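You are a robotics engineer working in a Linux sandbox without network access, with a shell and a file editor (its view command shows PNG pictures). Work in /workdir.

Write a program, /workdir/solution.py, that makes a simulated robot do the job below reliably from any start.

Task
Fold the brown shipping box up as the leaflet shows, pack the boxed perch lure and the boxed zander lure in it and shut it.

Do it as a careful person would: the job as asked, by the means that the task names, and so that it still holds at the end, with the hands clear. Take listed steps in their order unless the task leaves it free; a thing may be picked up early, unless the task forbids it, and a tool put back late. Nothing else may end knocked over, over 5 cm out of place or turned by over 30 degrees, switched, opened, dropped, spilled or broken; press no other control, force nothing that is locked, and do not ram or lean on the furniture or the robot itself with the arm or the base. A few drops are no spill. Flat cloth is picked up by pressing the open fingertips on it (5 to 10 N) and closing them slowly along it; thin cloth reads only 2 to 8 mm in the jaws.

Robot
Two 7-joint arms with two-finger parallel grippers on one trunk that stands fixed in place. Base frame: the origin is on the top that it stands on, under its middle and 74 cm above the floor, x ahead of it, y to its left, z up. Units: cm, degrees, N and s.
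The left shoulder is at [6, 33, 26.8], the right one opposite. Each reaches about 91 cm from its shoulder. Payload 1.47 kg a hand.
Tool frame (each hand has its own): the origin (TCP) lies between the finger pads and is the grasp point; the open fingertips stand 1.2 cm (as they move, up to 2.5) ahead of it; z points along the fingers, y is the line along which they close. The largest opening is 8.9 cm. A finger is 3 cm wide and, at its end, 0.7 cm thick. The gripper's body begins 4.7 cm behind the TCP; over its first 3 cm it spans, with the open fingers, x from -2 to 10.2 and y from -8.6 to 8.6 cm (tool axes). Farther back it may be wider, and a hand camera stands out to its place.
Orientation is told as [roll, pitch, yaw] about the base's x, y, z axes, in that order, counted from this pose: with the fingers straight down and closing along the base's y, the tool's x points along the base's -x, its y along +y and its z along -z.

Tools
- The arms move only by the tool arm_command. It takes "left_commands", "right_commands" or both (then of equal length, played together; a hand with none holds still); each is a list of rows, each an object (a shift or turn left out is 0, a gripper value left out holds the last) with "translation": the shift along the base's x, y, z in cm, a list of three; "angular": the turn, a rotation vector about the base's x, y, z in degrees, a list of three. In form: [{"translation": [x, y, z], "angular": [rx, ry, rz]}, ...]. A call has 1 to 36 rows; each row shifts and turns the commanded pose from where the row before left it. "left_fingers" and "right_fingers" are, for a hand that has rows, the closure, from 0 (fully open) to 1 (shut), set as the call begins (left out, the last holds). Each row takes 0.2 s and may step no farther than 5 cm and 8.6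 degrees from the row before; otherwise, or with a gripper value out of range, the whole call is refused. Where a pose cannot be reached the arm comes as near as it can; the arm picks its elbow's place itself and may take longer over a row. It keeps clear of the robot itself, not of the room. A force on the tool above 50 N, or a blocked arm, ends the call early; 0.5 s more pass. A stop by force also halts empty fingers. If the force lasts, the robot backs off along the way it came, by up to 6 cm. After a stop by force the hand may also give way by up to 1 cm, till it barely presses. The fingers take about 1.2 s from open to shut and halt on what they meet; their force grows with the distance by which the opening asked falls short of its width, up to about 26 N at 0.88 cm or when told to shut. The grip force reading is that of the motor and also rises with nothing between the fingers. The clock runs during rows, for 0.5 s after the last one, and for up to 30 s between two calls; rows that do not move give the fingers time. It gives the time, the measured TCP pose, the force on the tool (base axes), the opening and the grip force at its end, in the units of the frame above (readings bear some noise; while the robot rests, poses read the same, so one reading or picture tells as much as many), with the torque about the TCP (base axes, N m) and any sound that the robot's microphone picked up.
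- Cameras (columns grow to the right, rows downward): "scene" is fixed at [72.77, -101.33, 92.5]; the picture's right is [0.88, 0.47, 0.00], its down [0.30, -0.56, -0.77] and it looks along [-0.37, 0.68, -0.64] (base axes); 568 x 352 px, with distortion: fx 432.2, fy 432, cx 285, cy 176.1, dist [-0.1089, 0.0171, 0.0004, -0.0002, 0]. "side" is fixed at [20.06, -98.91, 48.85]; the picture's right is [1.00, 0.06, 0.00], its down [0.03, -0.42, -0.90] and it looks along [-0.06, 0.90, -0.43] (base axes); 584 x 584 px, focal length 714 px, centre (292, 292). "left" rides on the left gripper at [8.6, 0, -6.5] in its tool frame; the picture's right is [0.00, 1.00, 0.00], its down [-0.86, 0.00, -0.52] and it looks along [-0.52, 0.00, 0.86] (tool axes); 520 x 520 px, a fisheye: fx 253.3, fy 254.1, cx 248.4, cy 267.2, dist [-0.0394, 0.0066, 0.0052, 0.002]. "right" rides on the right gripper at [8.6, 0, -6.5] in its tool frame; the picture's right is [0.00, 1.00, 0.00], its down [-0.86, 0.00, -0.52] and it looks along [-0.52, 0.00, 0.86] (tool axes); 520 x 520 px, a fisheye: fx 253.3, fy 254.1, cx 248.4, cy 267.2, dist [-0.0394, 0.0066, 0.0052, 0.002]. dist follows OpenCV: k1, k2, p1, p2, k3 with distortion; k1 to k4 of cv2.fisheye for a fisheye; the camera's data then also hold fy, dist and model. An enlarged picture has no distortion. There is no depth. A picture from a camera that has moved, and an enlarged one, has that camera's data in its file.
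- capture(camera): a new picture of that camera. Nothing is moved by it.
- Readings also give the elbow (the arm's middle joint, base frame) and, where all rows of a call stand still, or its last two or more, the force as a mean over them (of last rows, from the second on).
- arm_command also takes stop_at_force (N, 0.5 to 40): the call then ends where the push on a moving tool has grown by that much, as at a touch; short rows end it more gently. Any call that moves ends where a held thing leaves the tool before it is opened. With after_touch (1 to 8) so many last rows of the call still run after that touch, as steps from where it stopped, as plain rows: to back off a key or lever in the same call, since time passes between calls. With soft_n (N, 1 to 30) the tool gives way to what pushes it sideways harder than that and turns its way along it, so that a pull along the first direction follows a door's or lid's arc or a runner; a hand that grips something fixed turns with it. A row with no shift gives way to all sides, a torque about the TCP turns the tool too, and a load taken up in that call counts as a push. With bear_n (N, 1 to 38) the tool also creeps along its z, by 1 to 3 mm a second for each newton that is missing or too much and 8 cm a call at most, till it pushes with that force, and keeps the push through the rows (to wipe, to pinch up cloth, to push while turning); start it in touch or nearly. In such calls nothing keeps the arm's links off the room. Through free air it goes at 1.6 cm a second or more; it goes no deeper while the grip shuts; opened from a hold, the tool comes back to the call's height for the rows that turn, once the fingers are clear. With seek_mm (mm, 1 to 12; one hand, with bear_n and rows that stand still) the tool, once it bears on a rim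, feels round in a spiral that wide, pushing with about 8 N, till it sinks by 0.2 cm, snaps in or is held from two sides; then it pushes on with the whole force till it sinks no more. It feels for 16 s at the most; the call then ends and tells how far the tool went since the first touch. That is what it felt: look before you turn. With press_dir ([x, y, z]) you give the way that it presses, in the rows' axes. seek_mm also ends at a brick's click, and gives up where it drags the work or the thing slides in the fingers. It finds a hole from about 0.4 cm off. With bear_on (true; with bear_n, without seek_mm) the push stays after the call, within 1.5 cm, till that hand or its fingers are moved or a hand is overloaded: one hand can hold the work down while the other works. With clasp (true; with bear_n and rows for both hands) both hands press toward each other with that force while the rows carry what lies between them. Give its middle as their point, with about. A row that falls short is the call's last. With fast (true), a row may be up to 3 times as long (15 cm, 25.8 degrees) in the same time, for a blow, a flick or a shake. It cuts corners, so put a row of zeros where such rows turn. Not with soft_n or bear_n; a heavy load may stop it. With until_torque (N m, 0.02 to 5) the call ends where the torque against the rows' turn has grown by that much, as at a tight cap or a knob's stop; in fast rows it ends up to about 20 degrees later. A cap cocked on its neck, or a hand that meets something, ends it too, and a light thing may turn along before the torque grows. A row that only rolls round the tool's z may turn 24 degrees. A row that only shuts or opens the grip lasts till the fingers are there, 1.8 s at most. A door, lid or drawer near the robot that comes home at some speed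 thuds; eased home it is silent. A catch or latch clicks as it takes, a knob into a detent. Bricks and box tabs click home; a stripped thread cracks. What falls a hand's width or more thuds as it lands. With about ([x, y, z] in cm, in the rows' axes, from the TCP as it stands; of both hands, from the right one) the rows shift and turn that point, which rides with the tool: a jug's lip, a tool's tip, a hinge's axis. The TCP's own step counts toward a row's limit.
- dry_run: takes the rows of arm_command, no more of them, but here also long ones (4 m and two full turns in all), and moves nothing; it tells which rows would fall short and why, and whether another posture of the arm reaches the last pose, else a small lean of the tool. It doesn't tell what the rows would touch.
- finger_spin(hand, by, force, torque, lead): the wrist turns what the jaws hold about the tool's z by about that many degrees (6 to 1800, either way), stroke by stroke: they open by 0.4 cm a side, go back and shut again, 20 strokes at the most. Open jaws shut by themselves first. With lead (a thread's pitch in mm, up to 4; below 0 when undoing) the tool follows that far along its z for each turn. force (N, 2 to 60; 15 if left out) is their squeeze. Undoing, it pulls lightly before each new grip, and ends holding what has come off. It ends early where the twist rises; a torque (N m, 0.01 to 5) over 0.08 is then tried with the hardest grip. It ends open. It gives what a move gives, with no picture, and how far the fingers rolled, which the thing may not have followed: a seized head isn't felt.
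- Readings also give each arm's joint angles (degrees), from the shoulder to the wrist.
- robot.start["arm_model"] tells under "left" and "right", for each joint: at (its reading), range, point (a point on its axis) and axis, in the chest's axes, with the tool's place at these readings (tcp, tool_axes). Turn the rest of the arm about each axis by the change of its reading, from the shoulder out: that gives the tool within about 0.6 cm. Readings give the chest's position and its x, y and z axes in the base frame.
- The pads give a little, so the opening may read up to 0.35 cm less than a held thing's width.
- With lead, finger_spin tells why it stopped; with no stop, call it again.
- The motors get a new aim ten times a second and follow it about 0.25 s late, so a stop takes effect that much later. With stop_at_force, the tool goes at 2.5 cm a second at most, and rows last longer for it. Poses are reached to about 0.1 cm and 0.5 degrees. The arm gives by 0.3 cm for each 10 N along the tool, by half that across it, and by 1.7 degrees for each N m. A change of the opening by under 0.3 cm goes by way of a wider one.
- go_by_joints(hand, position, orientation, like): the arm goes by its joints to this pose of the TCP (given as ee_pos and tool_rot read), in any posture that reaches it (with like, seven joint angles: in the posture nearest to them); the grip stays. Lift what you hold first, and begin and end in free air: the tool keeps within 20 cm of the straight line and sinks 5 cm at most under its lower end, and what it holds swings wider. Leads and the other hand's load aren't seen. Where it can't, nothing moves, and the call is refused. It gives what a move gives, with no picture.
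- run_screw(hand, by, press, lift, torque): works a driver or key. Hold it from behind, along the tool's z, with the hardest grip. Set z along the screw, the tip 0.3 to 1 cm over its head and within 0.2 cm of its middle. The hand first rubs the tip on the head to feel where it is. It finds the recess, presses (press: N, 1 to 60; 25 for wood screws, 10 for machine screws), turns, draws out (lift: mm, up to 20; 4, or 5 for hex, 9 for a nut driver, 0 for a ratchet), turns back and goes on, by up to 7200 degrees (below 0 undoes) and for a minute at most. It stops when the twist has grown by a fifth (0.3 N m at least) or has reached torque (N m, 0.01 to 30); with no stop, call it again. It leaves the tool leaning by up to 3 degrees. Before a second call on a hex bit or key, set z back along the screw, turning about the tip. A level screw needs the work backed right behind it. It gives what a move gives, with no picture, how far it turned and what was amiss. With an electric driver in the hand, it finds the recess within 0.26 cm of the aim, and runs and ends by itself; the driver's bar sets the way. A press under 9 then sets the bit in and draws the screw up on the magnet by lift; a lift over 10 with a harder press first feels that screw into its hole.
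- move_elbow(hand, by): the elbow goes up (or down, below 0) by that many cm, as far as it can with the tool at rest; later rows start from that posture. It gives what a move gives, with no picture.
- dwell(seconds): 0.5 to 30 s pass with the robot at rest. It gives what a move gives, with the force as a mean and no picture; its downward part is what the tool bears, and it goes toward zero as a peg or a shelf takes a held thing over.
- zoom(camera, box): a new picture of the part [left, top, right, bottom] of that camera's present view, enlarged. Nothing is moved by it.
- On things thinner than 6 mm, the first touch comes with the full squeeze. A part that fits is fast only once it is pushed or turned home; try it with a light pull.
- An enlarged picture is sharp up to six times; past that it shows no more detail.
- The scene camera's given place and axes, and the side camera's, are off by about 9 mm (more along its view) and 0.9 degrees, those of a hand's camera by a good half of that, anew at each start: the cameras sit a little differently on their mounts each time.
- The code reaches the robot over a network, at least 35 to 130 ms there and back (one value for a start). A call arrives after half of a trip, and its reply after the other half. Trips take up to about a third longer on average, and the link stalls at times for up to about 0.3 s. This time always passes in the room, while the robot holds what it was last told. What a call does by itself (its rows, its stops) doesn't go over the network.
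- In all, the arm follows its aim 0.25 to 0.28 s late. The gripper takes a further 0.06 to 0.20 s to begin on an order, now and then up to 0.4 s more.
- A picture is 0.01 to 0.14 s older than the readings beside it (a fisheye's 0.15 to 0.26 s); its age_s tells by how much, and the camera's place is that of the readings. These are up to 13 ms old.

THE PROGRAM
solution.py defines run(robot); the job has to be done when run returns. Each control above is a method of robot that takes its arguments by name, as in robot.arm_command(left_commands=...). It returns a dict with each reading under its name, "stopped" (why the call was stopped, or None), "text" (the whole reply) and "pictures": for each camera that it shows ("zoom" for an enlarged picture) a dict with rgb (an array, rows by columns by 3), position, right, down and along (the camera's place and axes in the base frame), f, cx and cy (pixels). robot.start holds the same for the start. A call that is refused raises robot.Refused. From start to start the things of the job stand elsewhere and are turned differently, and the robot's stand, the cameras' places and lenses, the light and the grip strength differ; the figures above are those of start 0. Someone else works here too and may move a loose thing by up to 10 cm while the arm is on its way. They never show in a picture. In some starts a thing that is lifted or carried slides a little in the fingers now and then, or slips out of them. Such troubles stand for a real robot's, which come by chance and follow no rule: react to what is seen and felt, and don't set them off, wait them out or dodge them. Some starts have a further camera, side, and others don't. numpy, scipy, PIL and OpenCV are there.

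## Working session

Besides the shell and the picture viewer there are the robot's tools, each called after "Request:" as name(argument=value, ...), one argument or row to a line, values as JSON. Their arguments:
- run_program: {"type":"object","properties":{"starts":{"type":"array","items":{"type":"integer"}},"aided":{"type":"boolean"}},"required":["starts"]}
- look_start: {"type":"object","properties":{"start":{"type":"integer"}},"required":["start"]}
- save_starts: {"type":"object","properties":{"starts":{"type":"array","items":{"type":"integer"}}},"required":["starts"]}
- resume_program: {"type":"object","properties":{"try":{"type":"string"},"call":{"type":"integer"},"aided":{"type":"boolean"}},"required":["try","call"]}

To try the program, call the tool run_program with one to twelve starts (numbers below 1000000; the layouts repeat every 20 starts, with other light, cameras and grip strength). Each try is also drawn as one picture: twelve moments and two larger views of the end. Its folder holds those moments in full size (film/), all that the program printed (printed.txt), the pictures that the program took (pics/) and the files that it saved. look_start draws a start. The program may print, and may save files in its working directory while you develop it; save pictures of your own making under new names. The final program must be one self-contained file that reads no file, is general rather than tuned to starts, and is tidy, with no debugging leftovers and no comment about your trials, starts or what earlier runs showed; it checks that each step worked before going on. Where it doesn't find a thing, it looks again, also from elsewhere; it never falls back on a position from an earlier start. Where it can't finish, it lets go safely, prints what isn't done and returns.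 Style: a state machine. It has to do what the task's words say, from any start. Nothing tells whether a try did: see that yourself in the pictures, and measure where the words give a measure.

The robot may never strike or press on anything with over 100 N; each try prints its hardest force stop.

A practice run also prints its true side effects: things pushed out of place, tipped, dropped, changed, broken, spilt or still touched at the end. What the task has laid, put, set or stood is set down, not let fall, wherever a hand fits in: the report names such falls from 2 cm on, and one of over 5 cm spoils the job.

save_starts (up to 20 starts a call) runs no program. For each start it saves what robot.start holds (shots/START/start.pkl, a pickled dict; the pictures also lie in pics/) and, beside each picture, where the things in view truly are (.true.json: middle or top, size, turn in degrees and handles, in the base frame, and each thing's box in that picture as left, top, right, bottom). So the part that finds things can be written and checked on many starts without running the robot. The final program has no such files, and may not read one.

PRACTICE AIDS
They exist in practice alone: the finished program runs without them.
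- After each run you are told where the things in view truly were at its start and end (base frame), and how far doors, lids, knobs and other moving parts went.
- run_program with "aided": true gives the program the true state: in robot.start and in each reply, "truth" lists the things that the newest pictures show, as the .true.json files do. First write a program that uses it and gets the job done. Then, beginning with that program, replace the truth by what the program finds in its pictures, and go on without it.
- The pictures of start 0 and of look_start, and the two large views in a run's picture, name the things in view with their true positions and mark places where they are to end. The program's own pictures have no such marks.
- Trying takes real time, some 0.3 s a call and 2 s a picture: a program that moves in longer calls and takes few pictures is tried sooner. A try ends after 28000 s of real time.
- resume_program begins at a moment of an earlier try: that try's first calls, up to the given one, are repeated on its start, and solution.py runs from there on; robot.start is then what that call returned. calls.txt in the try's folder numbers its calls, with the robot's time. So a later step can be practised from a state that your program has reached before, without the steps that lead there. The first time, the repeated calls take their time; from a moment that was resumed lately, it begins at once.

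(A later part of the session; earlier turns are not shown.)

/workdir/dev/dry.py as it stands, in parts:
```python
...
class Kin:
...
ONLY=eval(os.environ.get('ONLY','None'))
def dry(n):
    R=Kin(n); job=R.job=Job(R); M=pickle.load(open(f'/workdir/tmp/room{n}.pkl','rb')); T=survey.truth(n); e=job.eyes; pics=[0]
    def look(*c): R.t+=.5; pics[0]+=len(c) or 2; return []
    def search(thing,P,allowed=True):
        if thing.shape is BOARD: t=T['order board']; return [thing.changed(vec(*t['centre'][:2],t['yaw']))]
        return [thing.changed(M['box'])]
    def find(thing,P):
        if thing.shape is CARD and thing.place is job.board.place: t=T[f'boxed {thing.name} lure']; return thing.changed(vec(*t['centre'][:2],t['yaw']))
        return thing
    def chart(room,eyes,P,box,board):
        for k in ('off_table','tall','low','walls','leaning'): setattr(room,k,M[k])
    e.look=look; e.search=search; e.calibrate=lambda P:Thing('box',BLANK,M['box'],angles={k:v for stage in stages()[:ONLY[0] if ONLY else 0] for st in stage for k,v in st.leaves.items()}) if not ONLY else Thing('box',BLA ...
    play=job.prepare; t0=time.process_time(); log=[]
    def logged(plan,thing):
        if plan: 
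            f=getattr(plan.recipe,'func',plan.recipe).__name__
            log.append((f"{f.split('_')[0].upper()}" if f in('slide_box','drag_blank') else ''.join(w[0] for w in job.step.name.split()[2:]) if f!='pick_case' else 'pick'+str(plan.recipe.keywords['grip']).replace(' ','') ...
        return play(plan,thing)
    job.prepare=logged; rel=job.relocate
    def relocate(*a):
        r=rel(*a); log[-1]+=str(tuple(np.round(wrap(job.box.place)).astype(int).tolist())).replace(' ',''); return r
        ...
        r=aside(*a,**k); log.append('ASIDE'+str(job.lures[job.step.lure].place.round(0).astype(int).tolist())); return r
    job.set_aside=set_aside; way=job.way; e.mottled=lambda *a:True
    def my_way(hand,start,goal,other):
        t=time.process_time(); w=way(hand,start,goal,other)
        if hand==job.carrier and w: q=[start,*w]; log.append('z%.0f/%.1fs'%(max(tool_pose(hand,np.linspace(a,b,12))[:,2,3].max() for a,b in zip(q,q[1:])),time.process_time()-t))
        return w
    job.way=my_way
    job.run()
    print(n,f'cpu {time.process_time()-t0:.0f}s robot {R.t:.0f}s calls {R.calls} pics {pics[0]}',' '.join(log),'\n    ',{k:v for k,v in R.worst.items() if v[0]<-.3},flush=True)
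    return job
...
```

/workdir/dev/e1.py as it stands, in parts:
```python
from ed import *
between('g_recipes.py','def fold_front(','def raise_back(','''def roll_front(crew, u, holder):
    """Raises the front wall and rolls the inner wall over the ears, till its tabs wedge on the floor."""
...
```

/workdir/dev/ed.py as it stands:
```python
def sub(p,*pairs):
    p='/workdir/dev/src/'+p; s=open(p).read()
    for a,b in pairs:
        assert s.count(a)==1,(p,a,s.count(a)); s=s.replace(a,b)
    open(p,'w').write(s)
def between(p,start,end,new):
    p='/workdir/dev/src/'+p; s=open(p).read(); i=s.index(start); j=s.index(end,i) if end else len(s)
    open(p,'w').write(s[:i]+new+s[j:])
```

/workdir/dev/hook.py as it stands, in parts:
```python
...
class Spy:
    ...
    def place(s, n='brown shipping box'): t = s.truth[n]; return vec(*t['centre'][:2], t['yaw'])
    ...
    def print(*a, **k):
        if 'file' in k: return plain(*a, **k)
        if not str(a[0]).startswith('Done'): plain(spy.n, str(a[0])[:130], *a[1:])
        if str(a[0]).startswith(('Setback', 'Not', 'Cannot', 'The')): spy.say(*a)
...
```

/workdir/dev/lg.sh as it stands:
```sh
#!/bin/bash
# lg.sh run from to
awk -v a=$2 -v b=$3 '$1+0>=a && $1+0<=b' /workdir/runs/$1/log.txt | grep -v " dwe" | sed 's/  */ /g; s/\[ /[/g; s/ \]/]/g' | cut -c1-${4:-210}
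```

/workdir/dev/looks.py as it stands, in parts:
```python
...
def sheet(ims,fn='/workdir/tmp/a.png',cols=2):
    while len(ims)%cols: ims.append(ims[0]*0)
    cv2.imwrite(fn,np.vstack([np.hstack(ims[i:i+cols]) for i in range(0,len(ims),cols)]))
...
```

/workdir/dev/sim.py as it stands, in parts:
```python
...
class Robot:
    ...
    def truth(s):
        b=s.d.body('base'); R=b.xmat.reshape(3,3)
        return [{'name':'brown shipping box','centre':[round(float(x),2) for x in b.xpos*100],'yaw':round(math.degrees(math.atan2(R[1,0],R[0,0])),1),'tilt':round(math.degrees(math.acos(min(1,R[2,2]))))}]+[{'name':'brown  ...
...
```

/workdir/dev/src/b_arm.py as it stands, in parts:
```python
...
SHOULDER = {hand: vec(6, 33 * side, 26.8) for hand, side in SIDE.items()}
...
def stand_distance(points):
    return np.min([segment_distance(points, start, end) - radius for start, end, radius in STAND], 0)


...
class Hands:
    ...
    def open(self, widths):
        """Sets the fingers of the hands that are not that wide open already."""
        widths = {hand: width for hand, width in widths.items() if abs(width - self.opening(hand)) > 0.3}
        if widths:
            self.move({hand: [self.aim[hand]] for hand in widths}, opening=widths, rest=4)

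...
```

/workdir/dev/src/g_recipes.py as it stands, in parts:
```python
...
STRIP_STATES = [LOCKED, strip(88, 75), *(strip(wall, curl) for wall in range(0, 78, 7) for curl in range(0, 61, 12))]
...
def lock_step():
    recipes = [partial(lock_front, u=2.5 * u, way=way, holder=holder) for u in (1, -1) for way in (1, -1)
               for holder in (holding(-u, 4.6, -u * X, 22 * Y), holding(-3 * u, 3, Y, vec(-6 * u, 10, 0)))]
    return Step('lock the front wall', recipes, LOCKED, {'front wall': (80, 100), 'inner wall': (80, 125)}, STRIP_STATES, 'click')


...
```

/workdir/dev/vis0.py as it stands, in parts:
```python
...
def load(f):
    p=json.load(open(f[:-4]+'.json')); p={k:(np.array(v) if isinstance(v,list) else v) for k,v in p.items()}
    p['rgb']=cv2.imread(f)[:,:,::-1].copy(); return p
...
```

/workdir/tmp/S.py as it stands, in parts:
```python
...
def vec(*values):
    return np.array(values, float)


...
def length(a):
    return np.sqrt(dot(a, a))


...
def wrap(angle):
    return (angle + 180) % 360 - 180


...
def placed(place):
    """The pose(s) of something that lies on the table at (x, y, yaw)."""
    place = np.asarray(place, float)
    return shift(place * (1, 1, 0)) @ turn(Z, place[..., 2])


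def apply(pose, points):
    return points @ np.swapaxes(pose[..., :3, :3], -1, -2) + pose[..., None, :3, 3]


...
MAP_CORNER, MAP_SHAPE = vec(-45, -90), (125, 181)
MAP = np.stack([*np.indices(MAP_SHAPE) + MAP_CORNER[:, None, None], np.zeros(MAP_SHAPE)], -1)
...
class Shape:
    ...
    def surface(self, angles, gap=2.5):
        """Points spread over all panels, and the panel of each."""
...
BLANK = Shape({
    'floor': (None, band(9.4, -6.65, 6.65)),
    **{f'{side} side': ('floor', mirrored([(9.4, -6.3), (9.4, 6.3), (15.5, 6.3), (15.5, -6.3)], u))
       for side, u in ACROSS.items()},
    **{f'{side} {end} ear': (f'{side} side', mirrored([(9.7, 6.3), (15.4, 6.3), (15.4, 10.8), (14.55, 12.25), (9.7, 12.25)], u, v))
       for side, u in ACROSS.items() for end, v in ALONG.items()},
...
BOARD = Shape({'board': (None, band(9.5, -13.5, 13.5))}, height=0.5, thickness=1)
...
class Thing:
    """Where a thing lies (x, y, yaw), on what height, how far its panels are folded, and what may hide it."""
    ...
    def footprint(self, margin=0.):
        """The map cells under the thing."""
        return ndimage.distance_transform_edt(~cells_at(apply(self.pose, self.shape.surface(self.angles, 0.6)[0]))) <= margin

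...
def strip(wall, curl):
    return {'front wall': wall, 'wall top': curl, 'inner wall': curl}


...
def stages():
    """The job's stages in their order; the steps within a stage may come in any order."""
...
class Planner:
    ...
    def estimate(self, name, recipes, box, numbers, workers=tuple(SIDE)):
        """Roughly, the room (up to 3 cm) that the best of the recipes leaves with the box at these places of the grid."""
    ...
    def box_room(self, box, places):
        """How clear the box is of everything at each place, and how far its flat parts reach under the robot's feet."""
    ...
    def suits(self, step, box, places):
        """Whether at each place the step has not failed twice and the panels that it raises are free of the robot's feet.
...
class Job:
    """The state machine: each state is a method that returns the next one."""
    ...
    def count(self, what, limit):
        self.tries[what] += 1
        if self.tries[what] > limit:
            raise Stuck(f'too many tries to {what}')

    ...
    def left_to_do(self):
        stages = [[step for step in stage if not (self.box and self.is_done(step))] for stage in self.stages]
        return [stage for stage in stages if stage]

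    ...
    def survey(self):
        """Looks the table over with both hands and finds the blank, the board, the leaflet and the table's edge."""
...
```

```bash
cd /workdir/dev; ./lg.sh 068_start74 296 368 200 | grep -v "track\| go_" | cut -c1-190; echo; ./lg.sh 068_start70 250 266 330 | grep -v track;  ./lg.sh 068_start70 606 622 330 | grep -v track
```

```text
297 624 look35 [27.1 0. 156.] fw=51 iw=25 lbe=85 lfe=86 ls=87 rbe=87 rfe=86 rs=88 wt=57 
298 628 arm stop_at_force=6 l* tip[2.4 -10.9 5.7] F[0.5 0.2 -0.3] o4.5 r tip[-3.1 2.9 0.5] F[3.1 4.6 22.7] o0.0 
299 634 arm l* tip[2.5 -4.7 1.6] F[0.6 -1.9 4.] o4.6 r tip[-3.1 2.9 0.5] F[2.1 4.4 21.8] o0.0 
300 636 arm l* tip[2.5 -6.1 0.8] F[-0.6 2.9 0.4] o4.6 r tip[-3.1 2.9 0.5] F[2.8 3.3 21.8] o0.0 
301 639 arm l* tip[2.4 -6.2 0.8] F[-1.5 -4. 4.4] o2.0 r tip[-3.2 2.7 0.5] F[1.4 0.6 20.4] o0.0 
303 642 arm bear_n=5 l tip[2.6 -6.4 0.7] F[1.4 -3.5 6.8] o0.9 r* tip[-3.2 3. 0.5] F[-0.6 0.7 5.3] o0.0 
304 644 arm r* tip[-4.2 5.3 12.] F[0.1 0.5 1.] o0.0 
305 646 arm l* tip[2.5 -6.1 0.7] F[6.9 -4.6 22.7] o0.9 
306 648 arm l* tip[2.5 -6.1 0.7] F[0.1 0. 0.2] o3.1 
307 650 arm l* tip[2.6 -6.2 7.9] F[0.3 -0.9 0.2] o3.1 
308 651 arm l* tip[2.6 -6.3 7.] F[0.8 0. 0.3] o0.0 
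309 654 arm l* tip[2.5 -6.1 6.4] F[4. -1.7 14.9] o0.0 click, click 
310 655 arm l* tip[2.6 -6.2 13.1] F[0.1 0.5 0.] o0.0 
313 656 look36 [27.1 -0.2 156.] fw=90 iw=98 lbe=85 lfe=90 ls=90 rbe=87 rfe=90 rs=90 wt=82 
313 656 measure fw 89/90 wt 75/82 iw 78/98 lead 11 OFF
313 656 Not done yet: lock the front wall.
313 656 PLAY lock_front lock the front wall [3] left .. at [27.1 -0.3 156.2] score 7.2 cpu 64
315 663 arm l* tip[2.5 -7.1 12.5] F[-0.4 -0.2 0.] o4.5 
319 664 look37 [27.1 -0.2 156.] fw=90 iw=98 lbe=85 lfe=90 ls=90 rbe=87 rfe=90 rs=90 wt=82 
320 666 arm l* tip[2.6 -7. 12.4] F[0.1 0.2 1.1] o4.5 r* tip[-4.3 4.9 12.] F[0.4 0.8 0.6] o0.0 
321 670 arm stop_at_force=6 r* tip[-3.2 3. 1.1] F[0.2 -0.8 -0.5] o0.0 
322 672 arm stop_at_force=2 r* tip[-3.1 2.9 0.6] F[1.1 0.3 1.2] o0.0 (touch)
323 674 arm bear_n=22 r* tip[-3.1 2.9 0.5] F[5. 5.4 21.7] o0.0 
325 676 look38 [27.1 -0.2 156.] fw=90 iw=98 lbe=85 lfe=90 ls=90 rbe=87 rfe=90 rs=90 wt=82 
326 679 arm stop_at_force=6 l* tip[2.4 -7.1 5.7] F[-0.5 0.3 -0.4] o4.5 r tip[-3.2 2.9 0.5] F[3.3 5.2 20.8] o0.0 
327 684 arm l* tip[2.5 -4.7 1.5] F[-0.1 -2.5 -0.8] o4.5 r tip[-3.2 2.8 0.5] F[4.3 3.4 20.5] o0.0 
328 686 arm l* tip[2.4 -6.3 0.7] F[0.2 -0.2 0.] o4.5 r tip[-3.2 2.8 0.5] F[4.1 3.8 20.5] o0.0 
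329 688 arm l* tip[2.4 -6.5 0.6] F[-2. -4.5 -0.2] o0.9 r tip[-3.2 2.8 0.5] F[3. 4.2 20.4] o0.0 
330 690 arm bear_n=5 l tip[2.5 -6.4 0.6] F[0.1 -2.8 0.4] o0.9 r* tip[-3.2 3. 0.6] F[-0.4 2.1 6.8] o0.0 
331 691 arm r* tip[-4.1 4.9 11.9] F[-0.2 0.4 -0.4] o0.0 
332 693 arm l* tip[2.3 -6.2 0.6] F[6. -4.2 19.2] o0.9 
333 696 arm l* tip[2.3 -6.2 0.6] F[-0.3 -0.7 -0.4] o3.0 
334 697 arm l* tip[2.5 -6.2 8.] F[-0.4 0.1 0.5] o3.0 
335 698 arm l* tip[2.4 -6.2 7.] F[0.1 -0.7 -0.4] o0.0 
336 701 arm l* tip[2.3 -6.2 6.4] F[5. 0.7 14.5] o0.0 
337 703 arm l* tip[2.5 -6.2 13.] F[-0.2 -0.4 0.1] o0.0 
340 704 look39 [27.3 -0.5 156.] fw=90 iw=96 lbe=85 lfe=90 ls=90 rbe=87 rfe=90 rs=90 wt=83 
340 704 measure fw 89/90 wt 75/83 iw 78/96 lead 8 OFF
340 704 Not done yet: lock the front wall.
340 704 PLAY slide_box right .. at [27.3 -0.6 156.2] score 6.6 cpu 75
343 719 arm l* tip[2.1 -23.7 37.2] F[-0.5 0.3 -0.3] o8.9 r* tip[-9.4 -0. 12.1] F[0.4 1.1 -0.7] o3.6 
347 720 look40 [27.3 -0.5 156.] fw=90 iw=96 lbe=85 lfe=90 ls=90 rbe=87 rfe=90 rs=90 wt=83 
348 721 arm r* tip[-9.4 0. 12.1] F[-0.6 0.3 -0.5] o3.6 
349 726 arm stop_at_force=6 r* tip[-9.4 0. 3.1] F[-0.4 -0.9 0.6] o3.6 
350 728 arm r* tip[-9.4 0. 3.1] F[0. -0.5 0.7] o0.3 
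351 736 arm r* tip[12.6 -0.7 3.1] F[-1.2 0. 6.] o0.3 
352 737 arm r* tip[12.5 2.6 3.1] F[-1.3 3.2 9.9] o0.3 
353 739 arm r* tip[12.5 2.6 3.1] F[-0.7 -0.3 -0.5] o3.6 
354 741 arm r* tip[12.4 2.7 14.1] F[0.2 0.4 0.4] o3.6 DEV8 q[121 -23 -44 144 -20 54 16] mutual20.4 
357 742 look41 [23.9 -0.3 -14.] fw=90 iw=96 lbe=85 lfe=90 ls=90 rbe=87 rfe=90 rs=90 wt=83 
357 742 PLAY slide_box right .. at [24. -0.1 345.9] score 8.3 cpu 77
362 748 look42 [23.9 -0.3 -14.] fw=90 iw=96 lbe=85 lfe=90 ls=90 rbe=87 rfe=90 rs=90 wt=83 
363 749 arm r* tip[0.3 -6.3 12.1] F[-0.4 0.7 0.1] o3.6 
364 753 arm stop_at_force=6 r* tip[0.3 -6.5 3.1] F[-0.4 -0.5 0.] o3.6 
365 756 arm r* tip[0.3 -6.5 3.] F[0.5 -0.6 -0.2] o1.0 
366 758 arm r* tip[7.2 -4.1 3.1] F[-0.1 0.2 0.5] o1.0 
367 760 arm r* tip[7.2 -4.1 3.2] F[-0.5 -0. 0.6] o3.5 
368 762 arm r* tip[7.3 -4. 14.3] F[0.8 0.3 -0.8] o3.5 DEV8 q[8 -21 39 144 16 54 10] mutual27.4 

250 525 arm l* tip[3.1 12.1 3.1] F[0.2 -1.5 0.] o0.3 
251 527 arm l* tip[3.1 12.1 3.1] F[-0.6 0.8 -0.1] o3.6 
252 529 arm l* tip[3.1 12. 14.3] F[0.3 -0.3 -0.6] o3.6 
255 530 look31 [24.1 -9.2 12.] lbe=88 lfe=85 ls=87 rbe=-25 rfe=88 rs=88 
255 530 PLAY fold_ear fold the right back ear in [2] left !! at [24.3 -9.1 371.7] score 0.2 cpu 50
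256 533 arm l* tip[9.2 -0. 14.2] F[-1. -0.6 -0.3] o0.0 r* tip[0.7 -24.6 52.] F[0. -0.3 0.2] o0.0 
257 536 go_ l* tip[28.5 -6.1 19.7] F[-1. -0.1 0.2] o0.0 q[65 13 -27 121 -66 7 78] dq2 
258 538 go_ l* tip[16.5 10.2 9.3] F[0.6 0.2 -0.3] o0.0 q[60 18 -40 122 -131 -41 -2] dq1 
259 538 go_by_joints REFUSED it found no way there; nothing moved position=[53.8, -28.8, 63.9] orientation=[94.8, 58.9, -118.2] like=[-36.9, -40.2, 35.4, 119.3, -63.7, 26.0, 53.0]
259 538 Setback: the right arm cannot go there.
261 541 arm l* tip[16.6 10.1 14.7] F[0.3 -0.3 -0.3] o0.0 
264 542 look32 [24.1 -9.2 12.] lbe=88 lfe=85 ls=87 rbe=-25 rfe=88 rs=88 
264 542 measure rbe -22/-25 lead 20
264 542 Not done yet: fold the right back ear in.
264 542 PLAY fold_ear fold the right back ear in [2] left !! at [24.1 -9.1 372.] score 1.1 cpu 52
265 546 go_ l* tip[16.5 10.1 9.3] F[1.4 0.5 -0.1] o0.0 q[61 17 -39 123 -132 -40 -1] dq3 
266 548 go_ r* tip[36.6 -38.3 24.1] F[0.3 -0.3 -0.7] o0.0 q[51 11 -52 119 -64 27 53] dq2 
607 1223 look70 [24.1 0.1 -178.] bw=40 flap=78 fw=90 iw=93 lbe=88 lfe=90 ls=90 lw=90 rbe=85 rfe=90 rs=89 rw=93 wt=86 p[24.3, 2.5, 1.3]-179 z[9.0, 54.3, 1.9]84
608 1224 arm l* tip[-0.1 -0.1 10.] F[-0.7 -0.5 0.1] o6.8 
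609 1228 arm stop_at_force=6 l* tip[-0.1 -0. 0.9] F[-0.8 -0.2 -0.4] o6.8 
610 1230 arm l* tip[-0.1 -0. 0.5] F[0.8 0.4 0.4] o4.8 
611 1232 arm l* tip[-0.1 -0. 6.5] F[0.2 0. 0.9] o4.8 
611 1232 PLAY put_case pack the zander lure [0] left !. at [24.1 -0.1 182.2] score 5.9 cpu 107
612 1234 go_ l* tip[7.4 -47.2 10.6] F[-0.6 0.2 0.6] o4.8 q[32 63 -125 164 -130 -73 87] dq0 
613 1234 go_by_joints REFUSED it found no way there; nothing moved position=[24.0, 8.0, 13.0] orientation=[0.0, 0.0, 21.8] like=[108.9, 10.3, -60.2, 127.8, -167.9, -47.7, 62.7]
613 1234 Setback: the left arm cannot go there.
615 1237 arm l* tip[7.4 -47.1 14.8] F[-0.6 -0.2 -0.5] o4.8 
618 1238 look71 [24.1 0.1 -178.] bw=40 flap=78 fw=90 iw=93 lbe=88 lfe=90 ls=90 lw=90 rbe=85 rfe=90 rs=89 rw=93 wt=86 p[24.3, 2.5, 1.3]-179 z[15.0, 46.7, 15.2]42
618 1238 PLAY put_case pack the zander lure [1] left !. at [24.3 0.1 182.] score 5.3 cpu 108
619 1238 go_by_joints REFUSED it found no way there; nothing moved position=[23.9, 9.0, 13.0] orientation=[-0.0, -0.0, -116.7] like=[114.3, 9.1, -66.3, 129.7, -168.6, -47.2, -76.2]
619 1238 Setback: the left arm cannot go there.
```

```bash
cd /workdir/dev; grep -h "click" ../runs/0[5-6]*/log.txt | grep -o "click.*" | sort | uniq -c; cat > t_.py <<'E'
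from rebuild import *
D={**pickle.load(open('/workdir/tmp/bare0.pkl','rb')),**pickle.load(open('/workdir/tmp/bare1.pkl','rb'))}
seen={}
for d,e in D.items():
    bare,walled=e['bare'],e['walled']; frontward, outward = walled * MAP[..., 0], -walled * MAP[..., 1]
    front=frontward[bare&(outward<38)].max(); fh=bare&(front-frontward<43); end=np.percentile(np.where(fh,outward,0).max(1)[fh.any(1)],80)
    seen[int(d.split('start')[1])%20]=(walled,front,5*round(end/5))
for n,(w,f,e) in sorted(seen.items()):
    T=survey.truth(n); s=pickle.load(open(f'/workdir/shots/{n}/start.pkl','rb'))
    def tf(k):
        if k not in T: return '        -        '
        t=T[k]; return '(%3.0f %3.0f %4.0f)'%(f-w*t['centre'][0], e+w*t['centre'][1], wrap(t['yaw']+(0 if w>0 else 180)))
    b=T['order board']; inv=np.linalg.inv(placed(vec(*b['centre'][:2],b['yaw'])))
    lures=[apply(inv,vec(T[f'boxed {k} lure']['centre']))[0][:2].round(1).tolist() if f'boxed {k} lure' in T else None for k in ('perch','zander')]
    print('%2d'%n,'w%2d front %2d end %2d'%(w,f,e),'box',tf('brown shipping box'),'board',tf('order board'),'leaflet',tf('shipping box leaflet'),lures,np.round(s['left_ee_pos']),np.round(s['right_ee_pos']))
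pickle.dump(seen,open('/workdir/tmp/tables.pkl','wb'))
E
python3 t_.py
```

```text
      1 click, click
     41 click, click 
 0 w 1 front 40 end 70 box ( 22  53 -180) board ( 15  99    1) leaflet         -         [[-0.0, -7.8], [-0.1, 0.8]] [50. 34. 32.] [38. -9. 29.]
 1 w 1 front 50 end 70 box ( 25  62   80) board ( 21  92  174) leaflet         -         [[0.0, -7.7], [0.0, 0.8]] [51. 35. 33.] [46. -8. 26.]
 2 w 1 front 45 end 60 box ( 24  57  113) board ( 18  91  -89) leaflet         -         [[-0.1, -7.8], [-0.1, 0.8]] [27. 38. 25.] [46. -0. 29.]
 3 w 1 front 40 end 70 box ( 16  55  160) board ( 15  99  164) leaflet         -         [[-0.0, -7.8], [-0.0, 0.7]] [46. 35. 27.] [46.  1. 28.]
 4 w 1 front 45 end 70 box ( 16  58   89) board ( 16  92  -90) leaflet         -         [[0.1, -7.8], [0.0, 0.8]] [36. 15. 32.] [ 42. -20.  30.]
 5 w-1 front 10 end 40 box ( 19  55  176) board ( 28  91   93) leaflet ( 63  60   89) [[-0.0, -7.8], [0.0, 0.8]] [50. -5. 21.] [  7. -62.  27.]
 6 w 1 front 45 end 65 box ( 23  59   74) board ( 16  94   91) leaflet         -         [[-0.0, -7.8], [0.0, 0.8]] [47. 41. 29.] [55. -0. 26.]
 7 w 1 front 45 end 65 box ( 24  59   74) board ( 18  91  -93) leaflet         -         [[0.0, -7.8], [-0.0, 0.8]] [47. 43. 24.] [39. -5. 33.]
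 8 w 1 front 40 end 60 box ( 23  54  176) board ( 17  99    8) leaflet         -         [[0.0, -7.8], [0.0, 0.8]] [41. 40. 32.] [46.  3. 34.]
 9 w 1 front 50 end 70 box ( 18  62  126) board ( 22  94   18) leaflet         -         [[-0.0, -7.9], [0.0, 0.7]] [42. 20. 26.] [ 43. -18.  30.]
10 w 1 front 30 end 40 box ( 22  55   92) board ( 20  94   84) leaflet         -         [[0.0, -7.8], [-0.1, 0.8]] [ 7. 62. 34.] [39.  3. 30.]
11 w 1 front 50 end 60 box ( 22  60  109) board ( 25  93  -13) leaflet         -         [[-0.0, -7.8], [0.0, 0.7]] [44. 41. 25.] [46.  0. 30.]
12 w 1 front 50 end 70 box ( 26  62   58) board ( 17  97  154) leaflet         -         [[0.0, -7.8], [0.1, 0.8]] [40. 24. 30.] [50. -3. 34.]
13 w-1 front 10 end 40 box ( 22  58 -166) board ( 18  92  -79) leaflet ( 61  65   89) [[0.0, -7.8], [-0.0, 0.8]] [39. -5. 31.] [  7. -62.  31.]
14 w 1 front 35 end 45 box ( 17  60  146) board ( 28  94  -89) leaflet         -         [[0.1, -7.8], [0.0, 0.8]] [ 7. 62. 34.] [46.  2. 28.]
15 w 1 front 50 end 50 box ( 17  61   95) board ( 22  99  107) leaflet         -         [[0.1, -7.8], [0.0, 0.8]] [44. 47. 23.] [46.  5. 27.]
16 w-1 front 10 end 40 box ( 27  54  160) board ( 20 102  166) leaflet ( 62  54   94) [[-0.0, -7.8], [-0.1, 0.7]] [46. -0. 29.] [  7. -62.  34.]
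17 w 1 front 45 end 55 box ( 26  59  140) board ( 16 101   76) leaflet         -         [[0.1, -7.8], [0.0, 0.8]] [36. 40. 34.] [46.  3. 30.]
18 w 1 front 30 end 40 box ( 26  54  173) board ( 22  97   27) leaflet         -         [[-0.0, -7.7], [0.0, 0.9]] [ 7. 62. 34.] [39.  5. 33.]
19 w 1 front 40 end 50 box ( 24  64   70) board ( 27 100  -95) leaflet         -         [[-0.0, -7.7], [0.0, 0.8]] [41. 49. 31.] [46.  4. 25.]
```

```bash
cd /workdir/dev; diff -rq src ../tmp/bak/src067; cat > /tmp/e.py <<'E'
from ed import *
sub('g_recipes.py',("""{'front wall': (80, 100), 'inner wall': (80, 125)}, STRIP_STATES, 'click')""","""{'front wall': (80, 100), 'inner wall': (70, 125)}, STRIP_STATES, 'click')"""))
E
PYTHONPATH=. python3 /tmp/e.py
python3 - <<'E'
s=open('dry.py').read()
s=s.replace("""def dry(n):
    R=Kin(n); job=R.job=Job(R); M=pickle.load(open(f'/workdir/tmp/room{n}.pkl','rb')); T=survey.truth(n); e=job.eyes; pics=[0]""",
"""REAL_CHART=S.chart
def made_up(seed,M,T):
    n=seed%20; w,f,e=pickle.load(open('/workdir/tmp/tables.pkl','rb'))[n]; rnd=np.random.default_rng(seed)
    base=lambda d,a,yaw: vec(w*(f-d),w*(a-e),yaw+(0 if w>0 else 180))
    for _ in range(5000):
        box=Thing('box',BLANK,base(rnd.uniform(16,27),rnd.uniform(53,64),rnd.uniform(55,200) if seed%1000<800 else rnd.uniform(0,360))); board=Thing('box',BOARD,base(rnd.uniform(15,28),rnd.uniform(91,102),rnd.uniform(0,360)))
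        pts=apply(box.pose,BLANK.surface({},1)[0]); bp=apply(board.pose,BOARD.surface({},1)[0])
        lures={k:apply(board.pose,vec((0,y,0)))[0] for k,y in (('perch',-7.8),('zander',.8))}
        if (w*pts[:,0]).max()>f-1 or (box.footprint(1)&board.footprint()).any() or (w*bp[:,1]).max()+e>117 or (w*bp[:,0]).max()>f-1: continue
        if stand_distance(bp).min()<.5 or min(length((p-s)[:2]) for p in lures.values() for s in SHOULDER.values())<16.5: continue
        break
    else: return None
    T={'order board':dict(centre=board.place,yaw=board.place[2]),**{f'boxed {k} lure':dict(centre=p,yaw=board.place[2]) for k,p in lures.items()}}
    S.map_table=lambda *a:(w*MAP[...,0]<=f)&(w*MAP[...,0]>f-80)&(-w*MAP[...,1]<=e)&(-w*MAP[...,1]>-46)&(np.hypot(np.maximum(w*MAP[...,0]-f+12,0),np.maximum(-w*MAP[...,1]-e+12,0))<=12)
    S.map_leaflet=lambda *a:M['tall']<0
    print(seed,'stand',(w,f,e),'box',box.place,'board',board.place,flush=True)
    return {**M,'box':box.place},T
def dry(seed):
    n=seed%20; R=Kin(n); job=R.job=Job(R); M=pickle.load(open(f'/workdir/tmp/room{n}.pkl','rb')); T=survey.truth(n); e=job.eyes; pics=[0]
    if seed>=20:
        made=made_up(seed,M,T)
        if not made: return print(seed,'no layout')
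        M,T=made""")
s=s.replace("S.chart=chart\n","S.chart=chart if seed<20 else REAL_CHART\n").replace("print(n,f'cpu","print(seed,f'cpu")
open('dry.py','w').write(s)
E
(timeout 560 python3 dry.py 100 102 104 106 108 110 112 114 116 > /tmp/d1.txt 2>&1 & timeout 560 python3 dry.py 101 103 105 107 109 111 113 115 117 > /tmp/d2.txt 2>&1; wait); cat /tmp/d1.txt /tmp/d2.txt | sed -E 's/SLIDE:[lr]!*\([^)]*\)/S/g; s/DRAG:[lr]!*\([^)]*\)/D/g; s/ +/ /g' | grep -v "^ {}"
```

```text
Files src/b_arm.py and ../tmp/bak/src067/b_arm.py differ
100 stand (np.float64(1.0), np.float64(40.0), 70) box [ 17.5 -11.2 105.3] board [ 22.9 28.1 144.1]
100 cpu 55s robot 1083s calls 395 pics 122 D rs:l ls:r rfei:l S lfei:r S rbei:r lbei:l S fwo:l fw:l S lw:l f:r S rw:r S bw:r pick(0,-18):l z12/0.0s ASIDE[30, 4, -135] pick:l pl:l z13/0.9s S pick:r zl:r z13/0.6s l:r <<The box is folded, packed and shut.>> 
102 stand (np.float64(1.0), np.float64(45.0), 60) box [ 27.2 -0.6 174.5] board [ 26.1 38.5 167. ]
102 cpu 62s robot 1006s calls 364 pics 114 ls:l S rs:l rfei:l lfei:r S rbei:r lbei:l S fwo:r fw:r f:l rw:l S lw:l S bw:r pick(0,-18):l z20/1.2s ASIDE[14, 16, 180] pick:l! pl:l! z13/1.1s pick:l! zl:l! z13/1.2s S l:r <<The box is folded, packed and shut.>> 
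 {'joint': (-1.7, 'raise the back wall', True)}
104 stand (np.float64(1.0), np.float64(45.0), 70) box [19.8 -9.4 86.3] board [ 28.4 25.1 271.4]
104 cpu 57s robot 1050s calls 375 pics 118 D ls:r rs:l rfei:l S lbei:l rbei:r S lfei:r fwo:l S fw:l f:r lw:r S rw:l S bw:r pick:l! z15/0.0s ASIDE[30, 4, 180] pick:l pl:l z13/1.3s S pick:r zl:r z13/0.0s l:r <<The box is folded, packed and shut.>> 
106 stand (np.float64(1.0), np.float64(45.0), 65) box [ 18.1 -10.7 195.2] board [ 25.2 32.3 144.8]
106 cpu 59s robot 1043s calls 373 pics 118 D ls:l S rs:l rfei:l lfei:r S lbei:l rbei:r S fwo:r fw:r rw:l f:l S lw:r S bw:r pick(0,-18):l z12/0.0s ASIDE[34, 4, 0] pick:l pl:l z13/1.1s S pick:r zl:r z13/0.5s l:r <<The box is folded, packed and shut.>> 
108 stand (np.float64(1.0), np.float64(40.0), 60) box [ 14.1 -7. 142.4] board [24.5 32.4 22.5]
108 cpu 53s robot 1041s calls 368 pics 118 D ls:r S rs:l rfei:l lfei:r S lbei:l rbei:r S fwo:r fw:r rw:l f:l S lw:l S bw:r pick:r pl:r z15/0.4s pick:l! z12/0.0s ASIDE[30, 4, -90] pick:l zl:l z13/0.9s S l:r <<The box is folded, packed and shut.>> 
110 stand (np.float64(1.0), np.float64(30.0), 40) box [ 6.3 17.2 175.6] board [ 4. 56.2 295.2]
110 cpu 63s robot 1011s calls 368 pics 110 ls:r! S rs:l rfei:l lfei:r! S rbei:r lbei:l! S fwo:r! fw:r!! rw:l S S lw:l f:r S bw:r pick:l! pl:l z25/1.0s pick:l! zl:l! z13/0.4s l:r! <<The box is folded, packed and shut.>> 
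 {'own': (-0.4, 'fold the left back ear in', True)}
112 stand (np.float64(1.0), np.float64(50.0), 70) box [ 24.9 -14.1 100.4] board [ 25.6 21.5 295.9]
112 cpu 45s robot 973s calls 340 pics 106 rs:l S ls:l rbei:r lbei:r S rfei:l lfei:r fwo:l S fw:r rw:r f:l S lw:r bw:r pick:r pl:r z13/0.7s pick:r zl:r z13/0.3s S l:r <<The box is folded, packed and shut.>> 
114 stand (np.float64(1.0), np.float64(35.0), 45) box [ 11. 9.6 117.8] board [ 10.8 52.7 232.3]
114 cpu 67s robot 1066s calls 391 pics 122 D ls:r S rs:l lfei:r S rfei:l S lbei:l S rbei:r S fwo:l fw:l S lw:r S rw:l f:l S bw:l pick:l! pl:l! z24/1.5s pick:l! zl:l! z24/1.5s l:l <<The box is folded, packed and shut.>> 
116 stand (np.float64(-1.0), np.float64(10.0), 40) box [ 16.5 -23.3 238.3] board [ 8.6 -61.4 409.8]
116 cpu 74s robot 1133s calls 416 pics 126 ls:l! S rs:l lfei:r! S rfei:r!! rbei:l!! S S lbei:r! fwo:l! S fw:l lw:l! S f:r S rw:r S bw:r S pick:r pl:r z24/2.5s pick:r zl:r z24/1.9s S l:l <<The box is folded, packed and shut.>> 
101 stand (np.float64(1.0), np.float64(50.0), 70) box [ 23.6 -13. 168.8] board [ 27.3 24.2 332.2]
101 cpu 43s robot 958s calls 344 pics 106 ls:r S rs:r lbei:l rbei:r rfei:r S lfei:l fwo:l fw:l lw:r S rw:r S f:r bw:r pick:r pl:r z13/1.2s pick:r zl:r z14/0.3s S l:r <<The box is folded, packed and shut.>> 
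103 stand (np.float64(1.0), np.float64(40.0), 70) box [ 15. -13.4 129.7] board [ 22.5 25. 166.4]
103 cpu 46s robot 1056s calls 378 pics 118 D ls:r S rs:r rbei:r S rfei:l lfei:r S lbei:r S fwo:r fw:r rw:l S f:r lw:l S bw:r pick:r pl:r z13/0.3s S pick:r zl:r z14/0.6s l:r <<The box is folded, packed and shut.>> 
105 stand (np.float64(-1.0), np.float64(10.0), 40) box [ 13. -23.9 249. ] board [ 11.6 -55.4 254.2]
105 cpu 2s robot 15s calls 5 pics 4 <<Cannot go on: there is no place for the box where the arms can do the next step.>> <<Not done: raise the right side; raise the left side; fold the right front ear in; fold the right back ear in; fold the left front ear in; fold the left back ear in; roll the front wall over; lock the front wall; crease the right wing; crease the left wing; crease the flap; raise the back wall; pack the perch lure; pack the zander lure; shut the lid.>> 
107 stand (np.float64(1.0), np.float64(45.0), 65) box [ 22.9 -3.1 180.6] board [ 27.5 36.4 113.2]
107 cpu 58s robot 1005s calls 351 pics 114 D ls:l S rs:l lfei:r rfei:r S lbei:l rbei:r S fwo:r fw:r rw:l f:l S lw:l S bw:r pick:l pl:l z14/0.7s pick:l! zl:l! z14/0.0s S l:r <<The box is folded, packed and shut.>> 
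109 stand (np.float64(1.0), np.float64(50.0), 70) box [ 28. -7.7 163.8] board [30.7 27.6 70. ]
109 cpu 52s robot 959s calls 339 pics 110 ls:r S rs:l rfei:l lfei:r rbei:l S lbei:r S fwo:r fw:r rw:r S f:l lw:l S bw:r pick:l pl:l z14/0.0s S pick:r zl:r z13/0.0s l:r <<The box is folded, packed and shut.>> 
111 stand (np.float64(1.0), np.float64(50.0), 60) box [25.2 3.7 90.8] board [ 32.4 34.7 257.6]
111 cpu 69s robot 981s calls 349 pics 110 ls:r S rs:l lfei:r rfei:r S rbei:r lbei:r fwo:l fw:l S lw:l rw:r f:l S bw:r pick:l! z13/0.0s ASIDE[30, 12, 180] pick:l pl:l z13/0.0s pick:l zl:l z13/0.5s S l:r <<The box is folded, packed and shut.>> 
113 stand (np.float64(-1.0), np.float64(10.0), 40) box [ 8.3 -23. 359.2] board [ 7.4 -61.8 453.3]
113 cpu 84s robot 1174s calls 428 pics 138 D D D D rs:l S ls:r lbei:r S lfei:l! S rbei:l! rfei:r! S fwo:l fw:l S rw:r lw:l S S f:r S bw:r pick:r pl:r z19/1.0s pick:r zl:r z18/0.9s S l:r <<The box is folded, packed and shut.>> 
115 stand (np.float64(1.0), np.float64(50.0), 50) box [27.1 7.5 86.5] board [29.4 42.7 65. ]
115 cpu 80s robot 957s calls 345 pics 106 ls:r S rs:l lfei:r rfei:r S rbei:r lbei:r fwo:l fw:l S rw:r lw:l f:r S bw:l pick:l pl:l z13/0.5s pick:l! zl:l! z13/0.5s S l:l <<The box is folded, packed and shut.>> 
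117 stand (np.float64(1.0), np.float64(45.0), 55) box [ 19.4 -0.3 142.6] board [ 25.3 41.6 108.9]
117 cpu 60s robot 964s calls 345 pics 110 ls:r S rs:l lfei:r rfei:r S lbei:l rbei:r S fwo:r fw:r f:l rw:l S lw:l S bw:r pick:l pl:l z13/0.9s pick:l! zl:l! z13/1.1s S l:r <<The box is folded, packed and shut.>> 
 {'joint': (-1.6, 'raise the back wall', True)}
```

```bash
cd /workdir/dev; cat > show.py <<'E'
from dry import *
import dry as D, io, contextlib
def picture(job):
    room=job.room; im=np.zeros(MAP_SHAPE+(3,))+30; im[room.off_table<0]=110; im[job.box.footprint()]=(60,120,190); im[room.low<0]=(0,200,200); im[room.tall<0]=(230,230,230); im[room.walls<0]=(120,40,120); im[job.planner.posts<0]=(0,0,220)
    return cv2.resize(im.astype('u1')[::-1,::-1],None,fx=3,fy=3,interpolation=cv2.INTER_NEAREST)
if __name__=='__main__':
    import looks; looks.sheet([picture(dry(int(n))) for n in sys.argv[1:]])
E
python3 show.py 105 | cut -c1-200; (timeout 520 python3 dry.py 125 133 136 145 153 156 165 173 176 > /tmp/d1.txt 2>&1 & timeout 520 python3 dry.py 130 138 134 150 158 154 170 178 174 > /tmp/d2.txt 2>&1; wait); cat > ds.sh <<'E'
#!/bin/bash
cat /tmp/d1.txt /tmp/d2.txt | sed -E 's/SLIDE:[lr]!*\([^)]*\)/S/g; s/DRAG:[lr]!*\([^)]*\)/D/g; s/ +/ /g; s/np.float64//g; s/<<Not done: ([^;]*);.*/<<\1/' | grep -v "^ {}" | python3 -c "
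import sys,re
head=''
for l in sys.stdin:
    if ' stand ' in l: head=l.strip(); continue
    if 'packed and shut' in l and 'Setback' not in l and 'SHORT' not in l: print(l.split()[0],'ok',l.split()[2],'S%d D%d'%(l.split().count('S'),l.split().count('D')),'A%d'%l.count('ASIDE'),*re.findall(r'z[23]\d',l))
    else: print(head,'\n  ',l.strip()[-420:]); head=''
"
E
chmod +x ds.sh; ./ds.sh
```

```text
105 stand (np.float64(-1.0), np.float64(10.0), 40) box [ 13.  -23.9 249. ] board [ 11.6 -55.4 254.2]
105 cpu 3s robot 15s calls 5 pics 4 <<Cannot go on: there is no place for the box where the arms can do the next step.>> <<Not done: raise the right side; raise the left side; fold the right front ear
     {}
125 ok 80s S9 D3 A0 z24
133 ok 84s S9 D3 A0 z20
136 stand ((-1.0), (10.0), 40) box [ 16.4 -15.4 260.4] board [ 15.5 -56.7 235.3] 
   136 cpu 2s robot 14s calls 4 pics 4 <<Cannot go on: there is no place for the box where the arms can do the next step.>> <<raise the right side
145 ok 75s S10 D0 A0
153 ok 89s S11 D0 A0
156 ok 81s S8 D1 A0
165 ok 91s S11 D4 A0
165 stand ((-1.0), (10.0), 40) box [ 11.1 -19.4 346.8] board [ 17.3 -60.4 222.6] 
   {'own': (-0.5, '-', True)}
130 ok 93s S13 D2 A0
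130 stand ((1.0), (30.0), 40) box [ 6.3 14.9 193.7] board [ 8.8 56.3 122.6] 
   {'joint': (-0.6, '-', True)}
138 ok 64s S6 D3 A0
138 stand ((1.0), (30.0), 40) box [ 7.7 21.6 136.3] board [ 2.8 60.5 213.2] 
   {'own': (-0.5, 'fold the left back ear in', True)}
134 ok 65s S7 D2 A0 z24 z24
150 ok 90s S10 D3 A0
150 stand ((1.0), (30.0), 40) box [ 4.9 14.2 99.8] board [ 10.9 57.5 219.8] 
   {'mutual': (-0.4, '-', True)}
158 stand ((1.0), (30.0), 40) box [ 3.3 21.6 141.3] board [ 7.3 59.2 354.8] 
   158 cpu 38s robot 14s calls 4 pics 4 <<Cannot go on: there is no place for the box where the arms can do the next step.>> <<raise the right side
154 ok 63s S6 D2 A0
170 ok 65s S8 D2 A0
170 stand ((1.0), (30.0), 40) box [ 6. 18.3 120.6] board [ 10.7 61.5 308.2] 
   {'own': (-0.7, 'shut the lid', True)}
```

View /workdir/tmp/a.png

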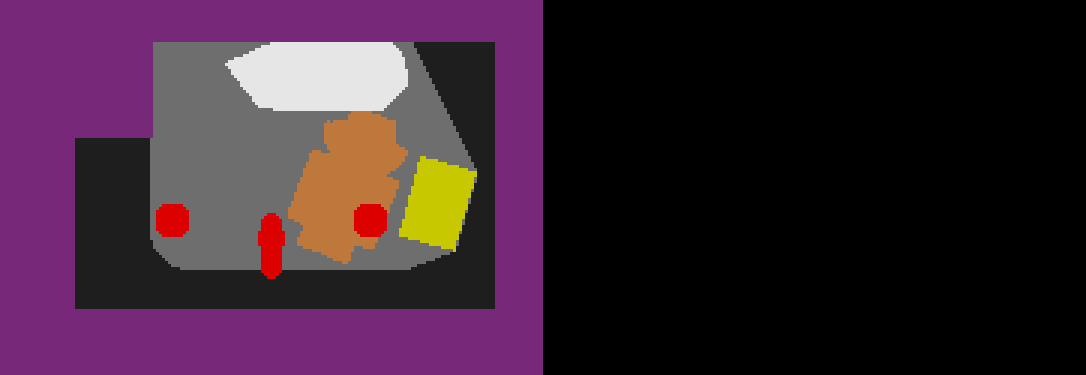

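```bash
cd /workdir/dev; cat > t_.py <<'E'
from show import *
import looks
ims=[]
for n in (105,136,158):
    with contextlib.redirect_stdout(io.StringIO()): job=dry(n)
    P=job.planner; box=job.box; stages=job.left_to_do(); places=P.places
    start=np.argmin(length(wrap(places-box.place))); room,under=P.box_room(box,places)
    same=places[:,2]==places[start,2]; passable=(room>min(room[start],0)-.3)&same
    print(n,box.place,'start',places[start],'room',room[start])
    idx=np.flatnonzero(same)
    est=[P.estimate(s.name,s.recipes,box,idx,s.hands) for s in stages[0]]; suit=[P.suits(s,box,places[idx]) for s in stages[0]]
    xs=sorted(set(places[:,0])); ys=sorted(set(places[:,1]))[::-1]
    print('    y',*['%3d'%y for y in ys])
    for x in xs[8::-1]:
        line=''
        for y in ys:
            k=np.flatnonzero((places[idx,0]==x)&(places[idx,1]==y))[0]
            line+=' '+('#' if room[idx[k]]<=0 else '.')+''.join(('RL'[j] if est[j][k]>0 and suit[j][k] else 'rl'[j] if est[j][k]>0 else '-') for j in (0,1))
        print('x%3d '%x,line)
    ims.append(picture(job))
looks.sheet(ims)
E
timeout 500 python3 t_.py
```

```text
105 [ 13.  -23.9 249. ] start [ 12. -24. 249.] room -0.7303960593017962
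    y  27  24  21  18  15  12   9   6   3   0  -3  -6  -9 -12 -15 -18 -21 -24 -27
x 27   #-- #-- #-- #-- #R- #R- #RL #RL #RL #RL #-L #-L #-L #-L #-L #-L #-- #r- #rL
x 24   #-- #-- #-- #-- #R- #R- #rL #rL #-L #-L #-L #-L #-L #-L #-L #-- #-- #-- #--
x 21   #-- #-- #-- #-- #-- #r- #rL #-L #-L #-L #-L #-L #-L #-L #-L #-- #-- #-- #--
x 18   .-- .-- #-- #-- #-- #-L #-- #-L #-L #-L #-L #-L #-L #-L #-L #-- #-- #-- #--
x 15   .-- .-- .-- .-- #-- #-- #-- #-- #-L #-L #-- #-- #-L #-l #-- #-- #-- #-- #--
x 12   .-- .-- .-- .-- .-- .-- .-- #-- #-- #-- #-- #-- #-- #-- #-- #-- #-- #-- #--
x  9   .-- .-- .-- .-- .-- .-- .-- .-- .-- .-- .-- .-- .-- .-- .-- .-- .-- .-- #--
x  6   .-- .-- .-- .-- .-- .-- .-- .-- .-- .-- .-- .-- .-- .-- .-- .-- .-- .-- #--
x  3   .-- .-- .-- .-- .-- .-- .-- .-- .-- .-- .-- .-- .-- .-- .-- .-- .-- .-- #--
136 [ 16.4 -15.4 260.4] start [ 15.  -15.  260.4] room -5.73120574077785
    y  27  24  21  18  15  12   9   6   3   0  -3  -6  -9 -12 -15 -18 -21 -24 -27
x 27   #-- #-- #R- #R- #R- #R- #RL #RL #RL #RL #RL #RL #RL #RL #RL #R- #R- #R- #RL
x 24   #-- #-- #-- #-- #R- #R- #RL #RL #RL #RL #RL #RL #-L #-L #-- #-- #-- #-- #--
x 21   #-- #-- #-- #-- #R- #r- #rL #r- #RL #-L #-L #-L #-L #-L #-- #-- #-- #-- #--
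x 18   #-- #-- #-- #-- #r- #r- #-- #-- #-L #-L #-L #-L #-- #-l #-l #-- #-- #-- #--
x 15   .-- #-- #-- #-- #-- #r- #-- #-- #-L #-L #-L #-- #-- #-l #-- #-- #-- #-- #--
x 12   .-- .-- #-- #-- #-- #-- #-- #-- #-- #-L #-- #-- #-- #-- #-- #-- #-- #-- #--
x  9   .-- .-- .-- .-- .-- .-- #-- #-- #-- #-- #-- #-- #-- #-- #-- .-- .-- .-- #--
x  6   .-- .-- .-- .-- .-- .-- .-- .-- .-- .-- .-- .-- .-- .-- .-- .-- .-- .-- #--
x  3   .-- .-- .-- .-- .-- .-- .-- .-- .-- .-- .-- .-- .-- .-- .-- .-- .-- #-- #--
158 [  3.3  21.6 141.3] start [  3.   21.  141.3] room -1.7383953902473763
    y  27  24  21  18  15  12   9   6   3   0  -3  -6  -9 -12 -15 -18 -21 -24 -27
x 27   #-L #-L #-L #-L #-L #-L #-L #-L #-L #-L #-L #-L #-L #-- #-- #-L #-L #-L #-L
x 24   #-- #-- #-- #-L #-L #-L #-L #-L #-L #-L #-L #-L #-L #-L #-- #-L #-L #-L #--
x 21   #-- .-- .-- .-- .-- .-L .-L .-L .-L .rL .-L .-L .-L .-- .-- .-- .-- .-- .--
x 18   #-- .-- .-- .-- .-- .-- .-L .-L .-L .-- .-L .-L .-- .-- .-- .-- .-- .-- .--
x 15   #-- .-- .-- .-- .-- .-- .-- .-- .-- .-- .-- .-- .-- .-- .-- .-- .-- .-- .--
x 12   #-- .-- .-- .-- .-- .-- .-- .-- .-- .-- .-- .-- .-- .-- .-- .-- .-- .-- .--
x  9   #-- #-- .-- .-- .-- .-- .-- .-- .-- .-- .-- .-- .-- .-- .-- #-- #-- #-- #--
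x  6   #-- #-- .-- .-- .-- .-- .-- .-- .-- .-- .-- .-- .-- .-- .-- #-- #-- #-- #--
x  3   #-- #-- #-- #-- #-- #-- #-- .-- .-- .-- .-- .-- .-- .-- #-- #-- #-- #-- #--
```

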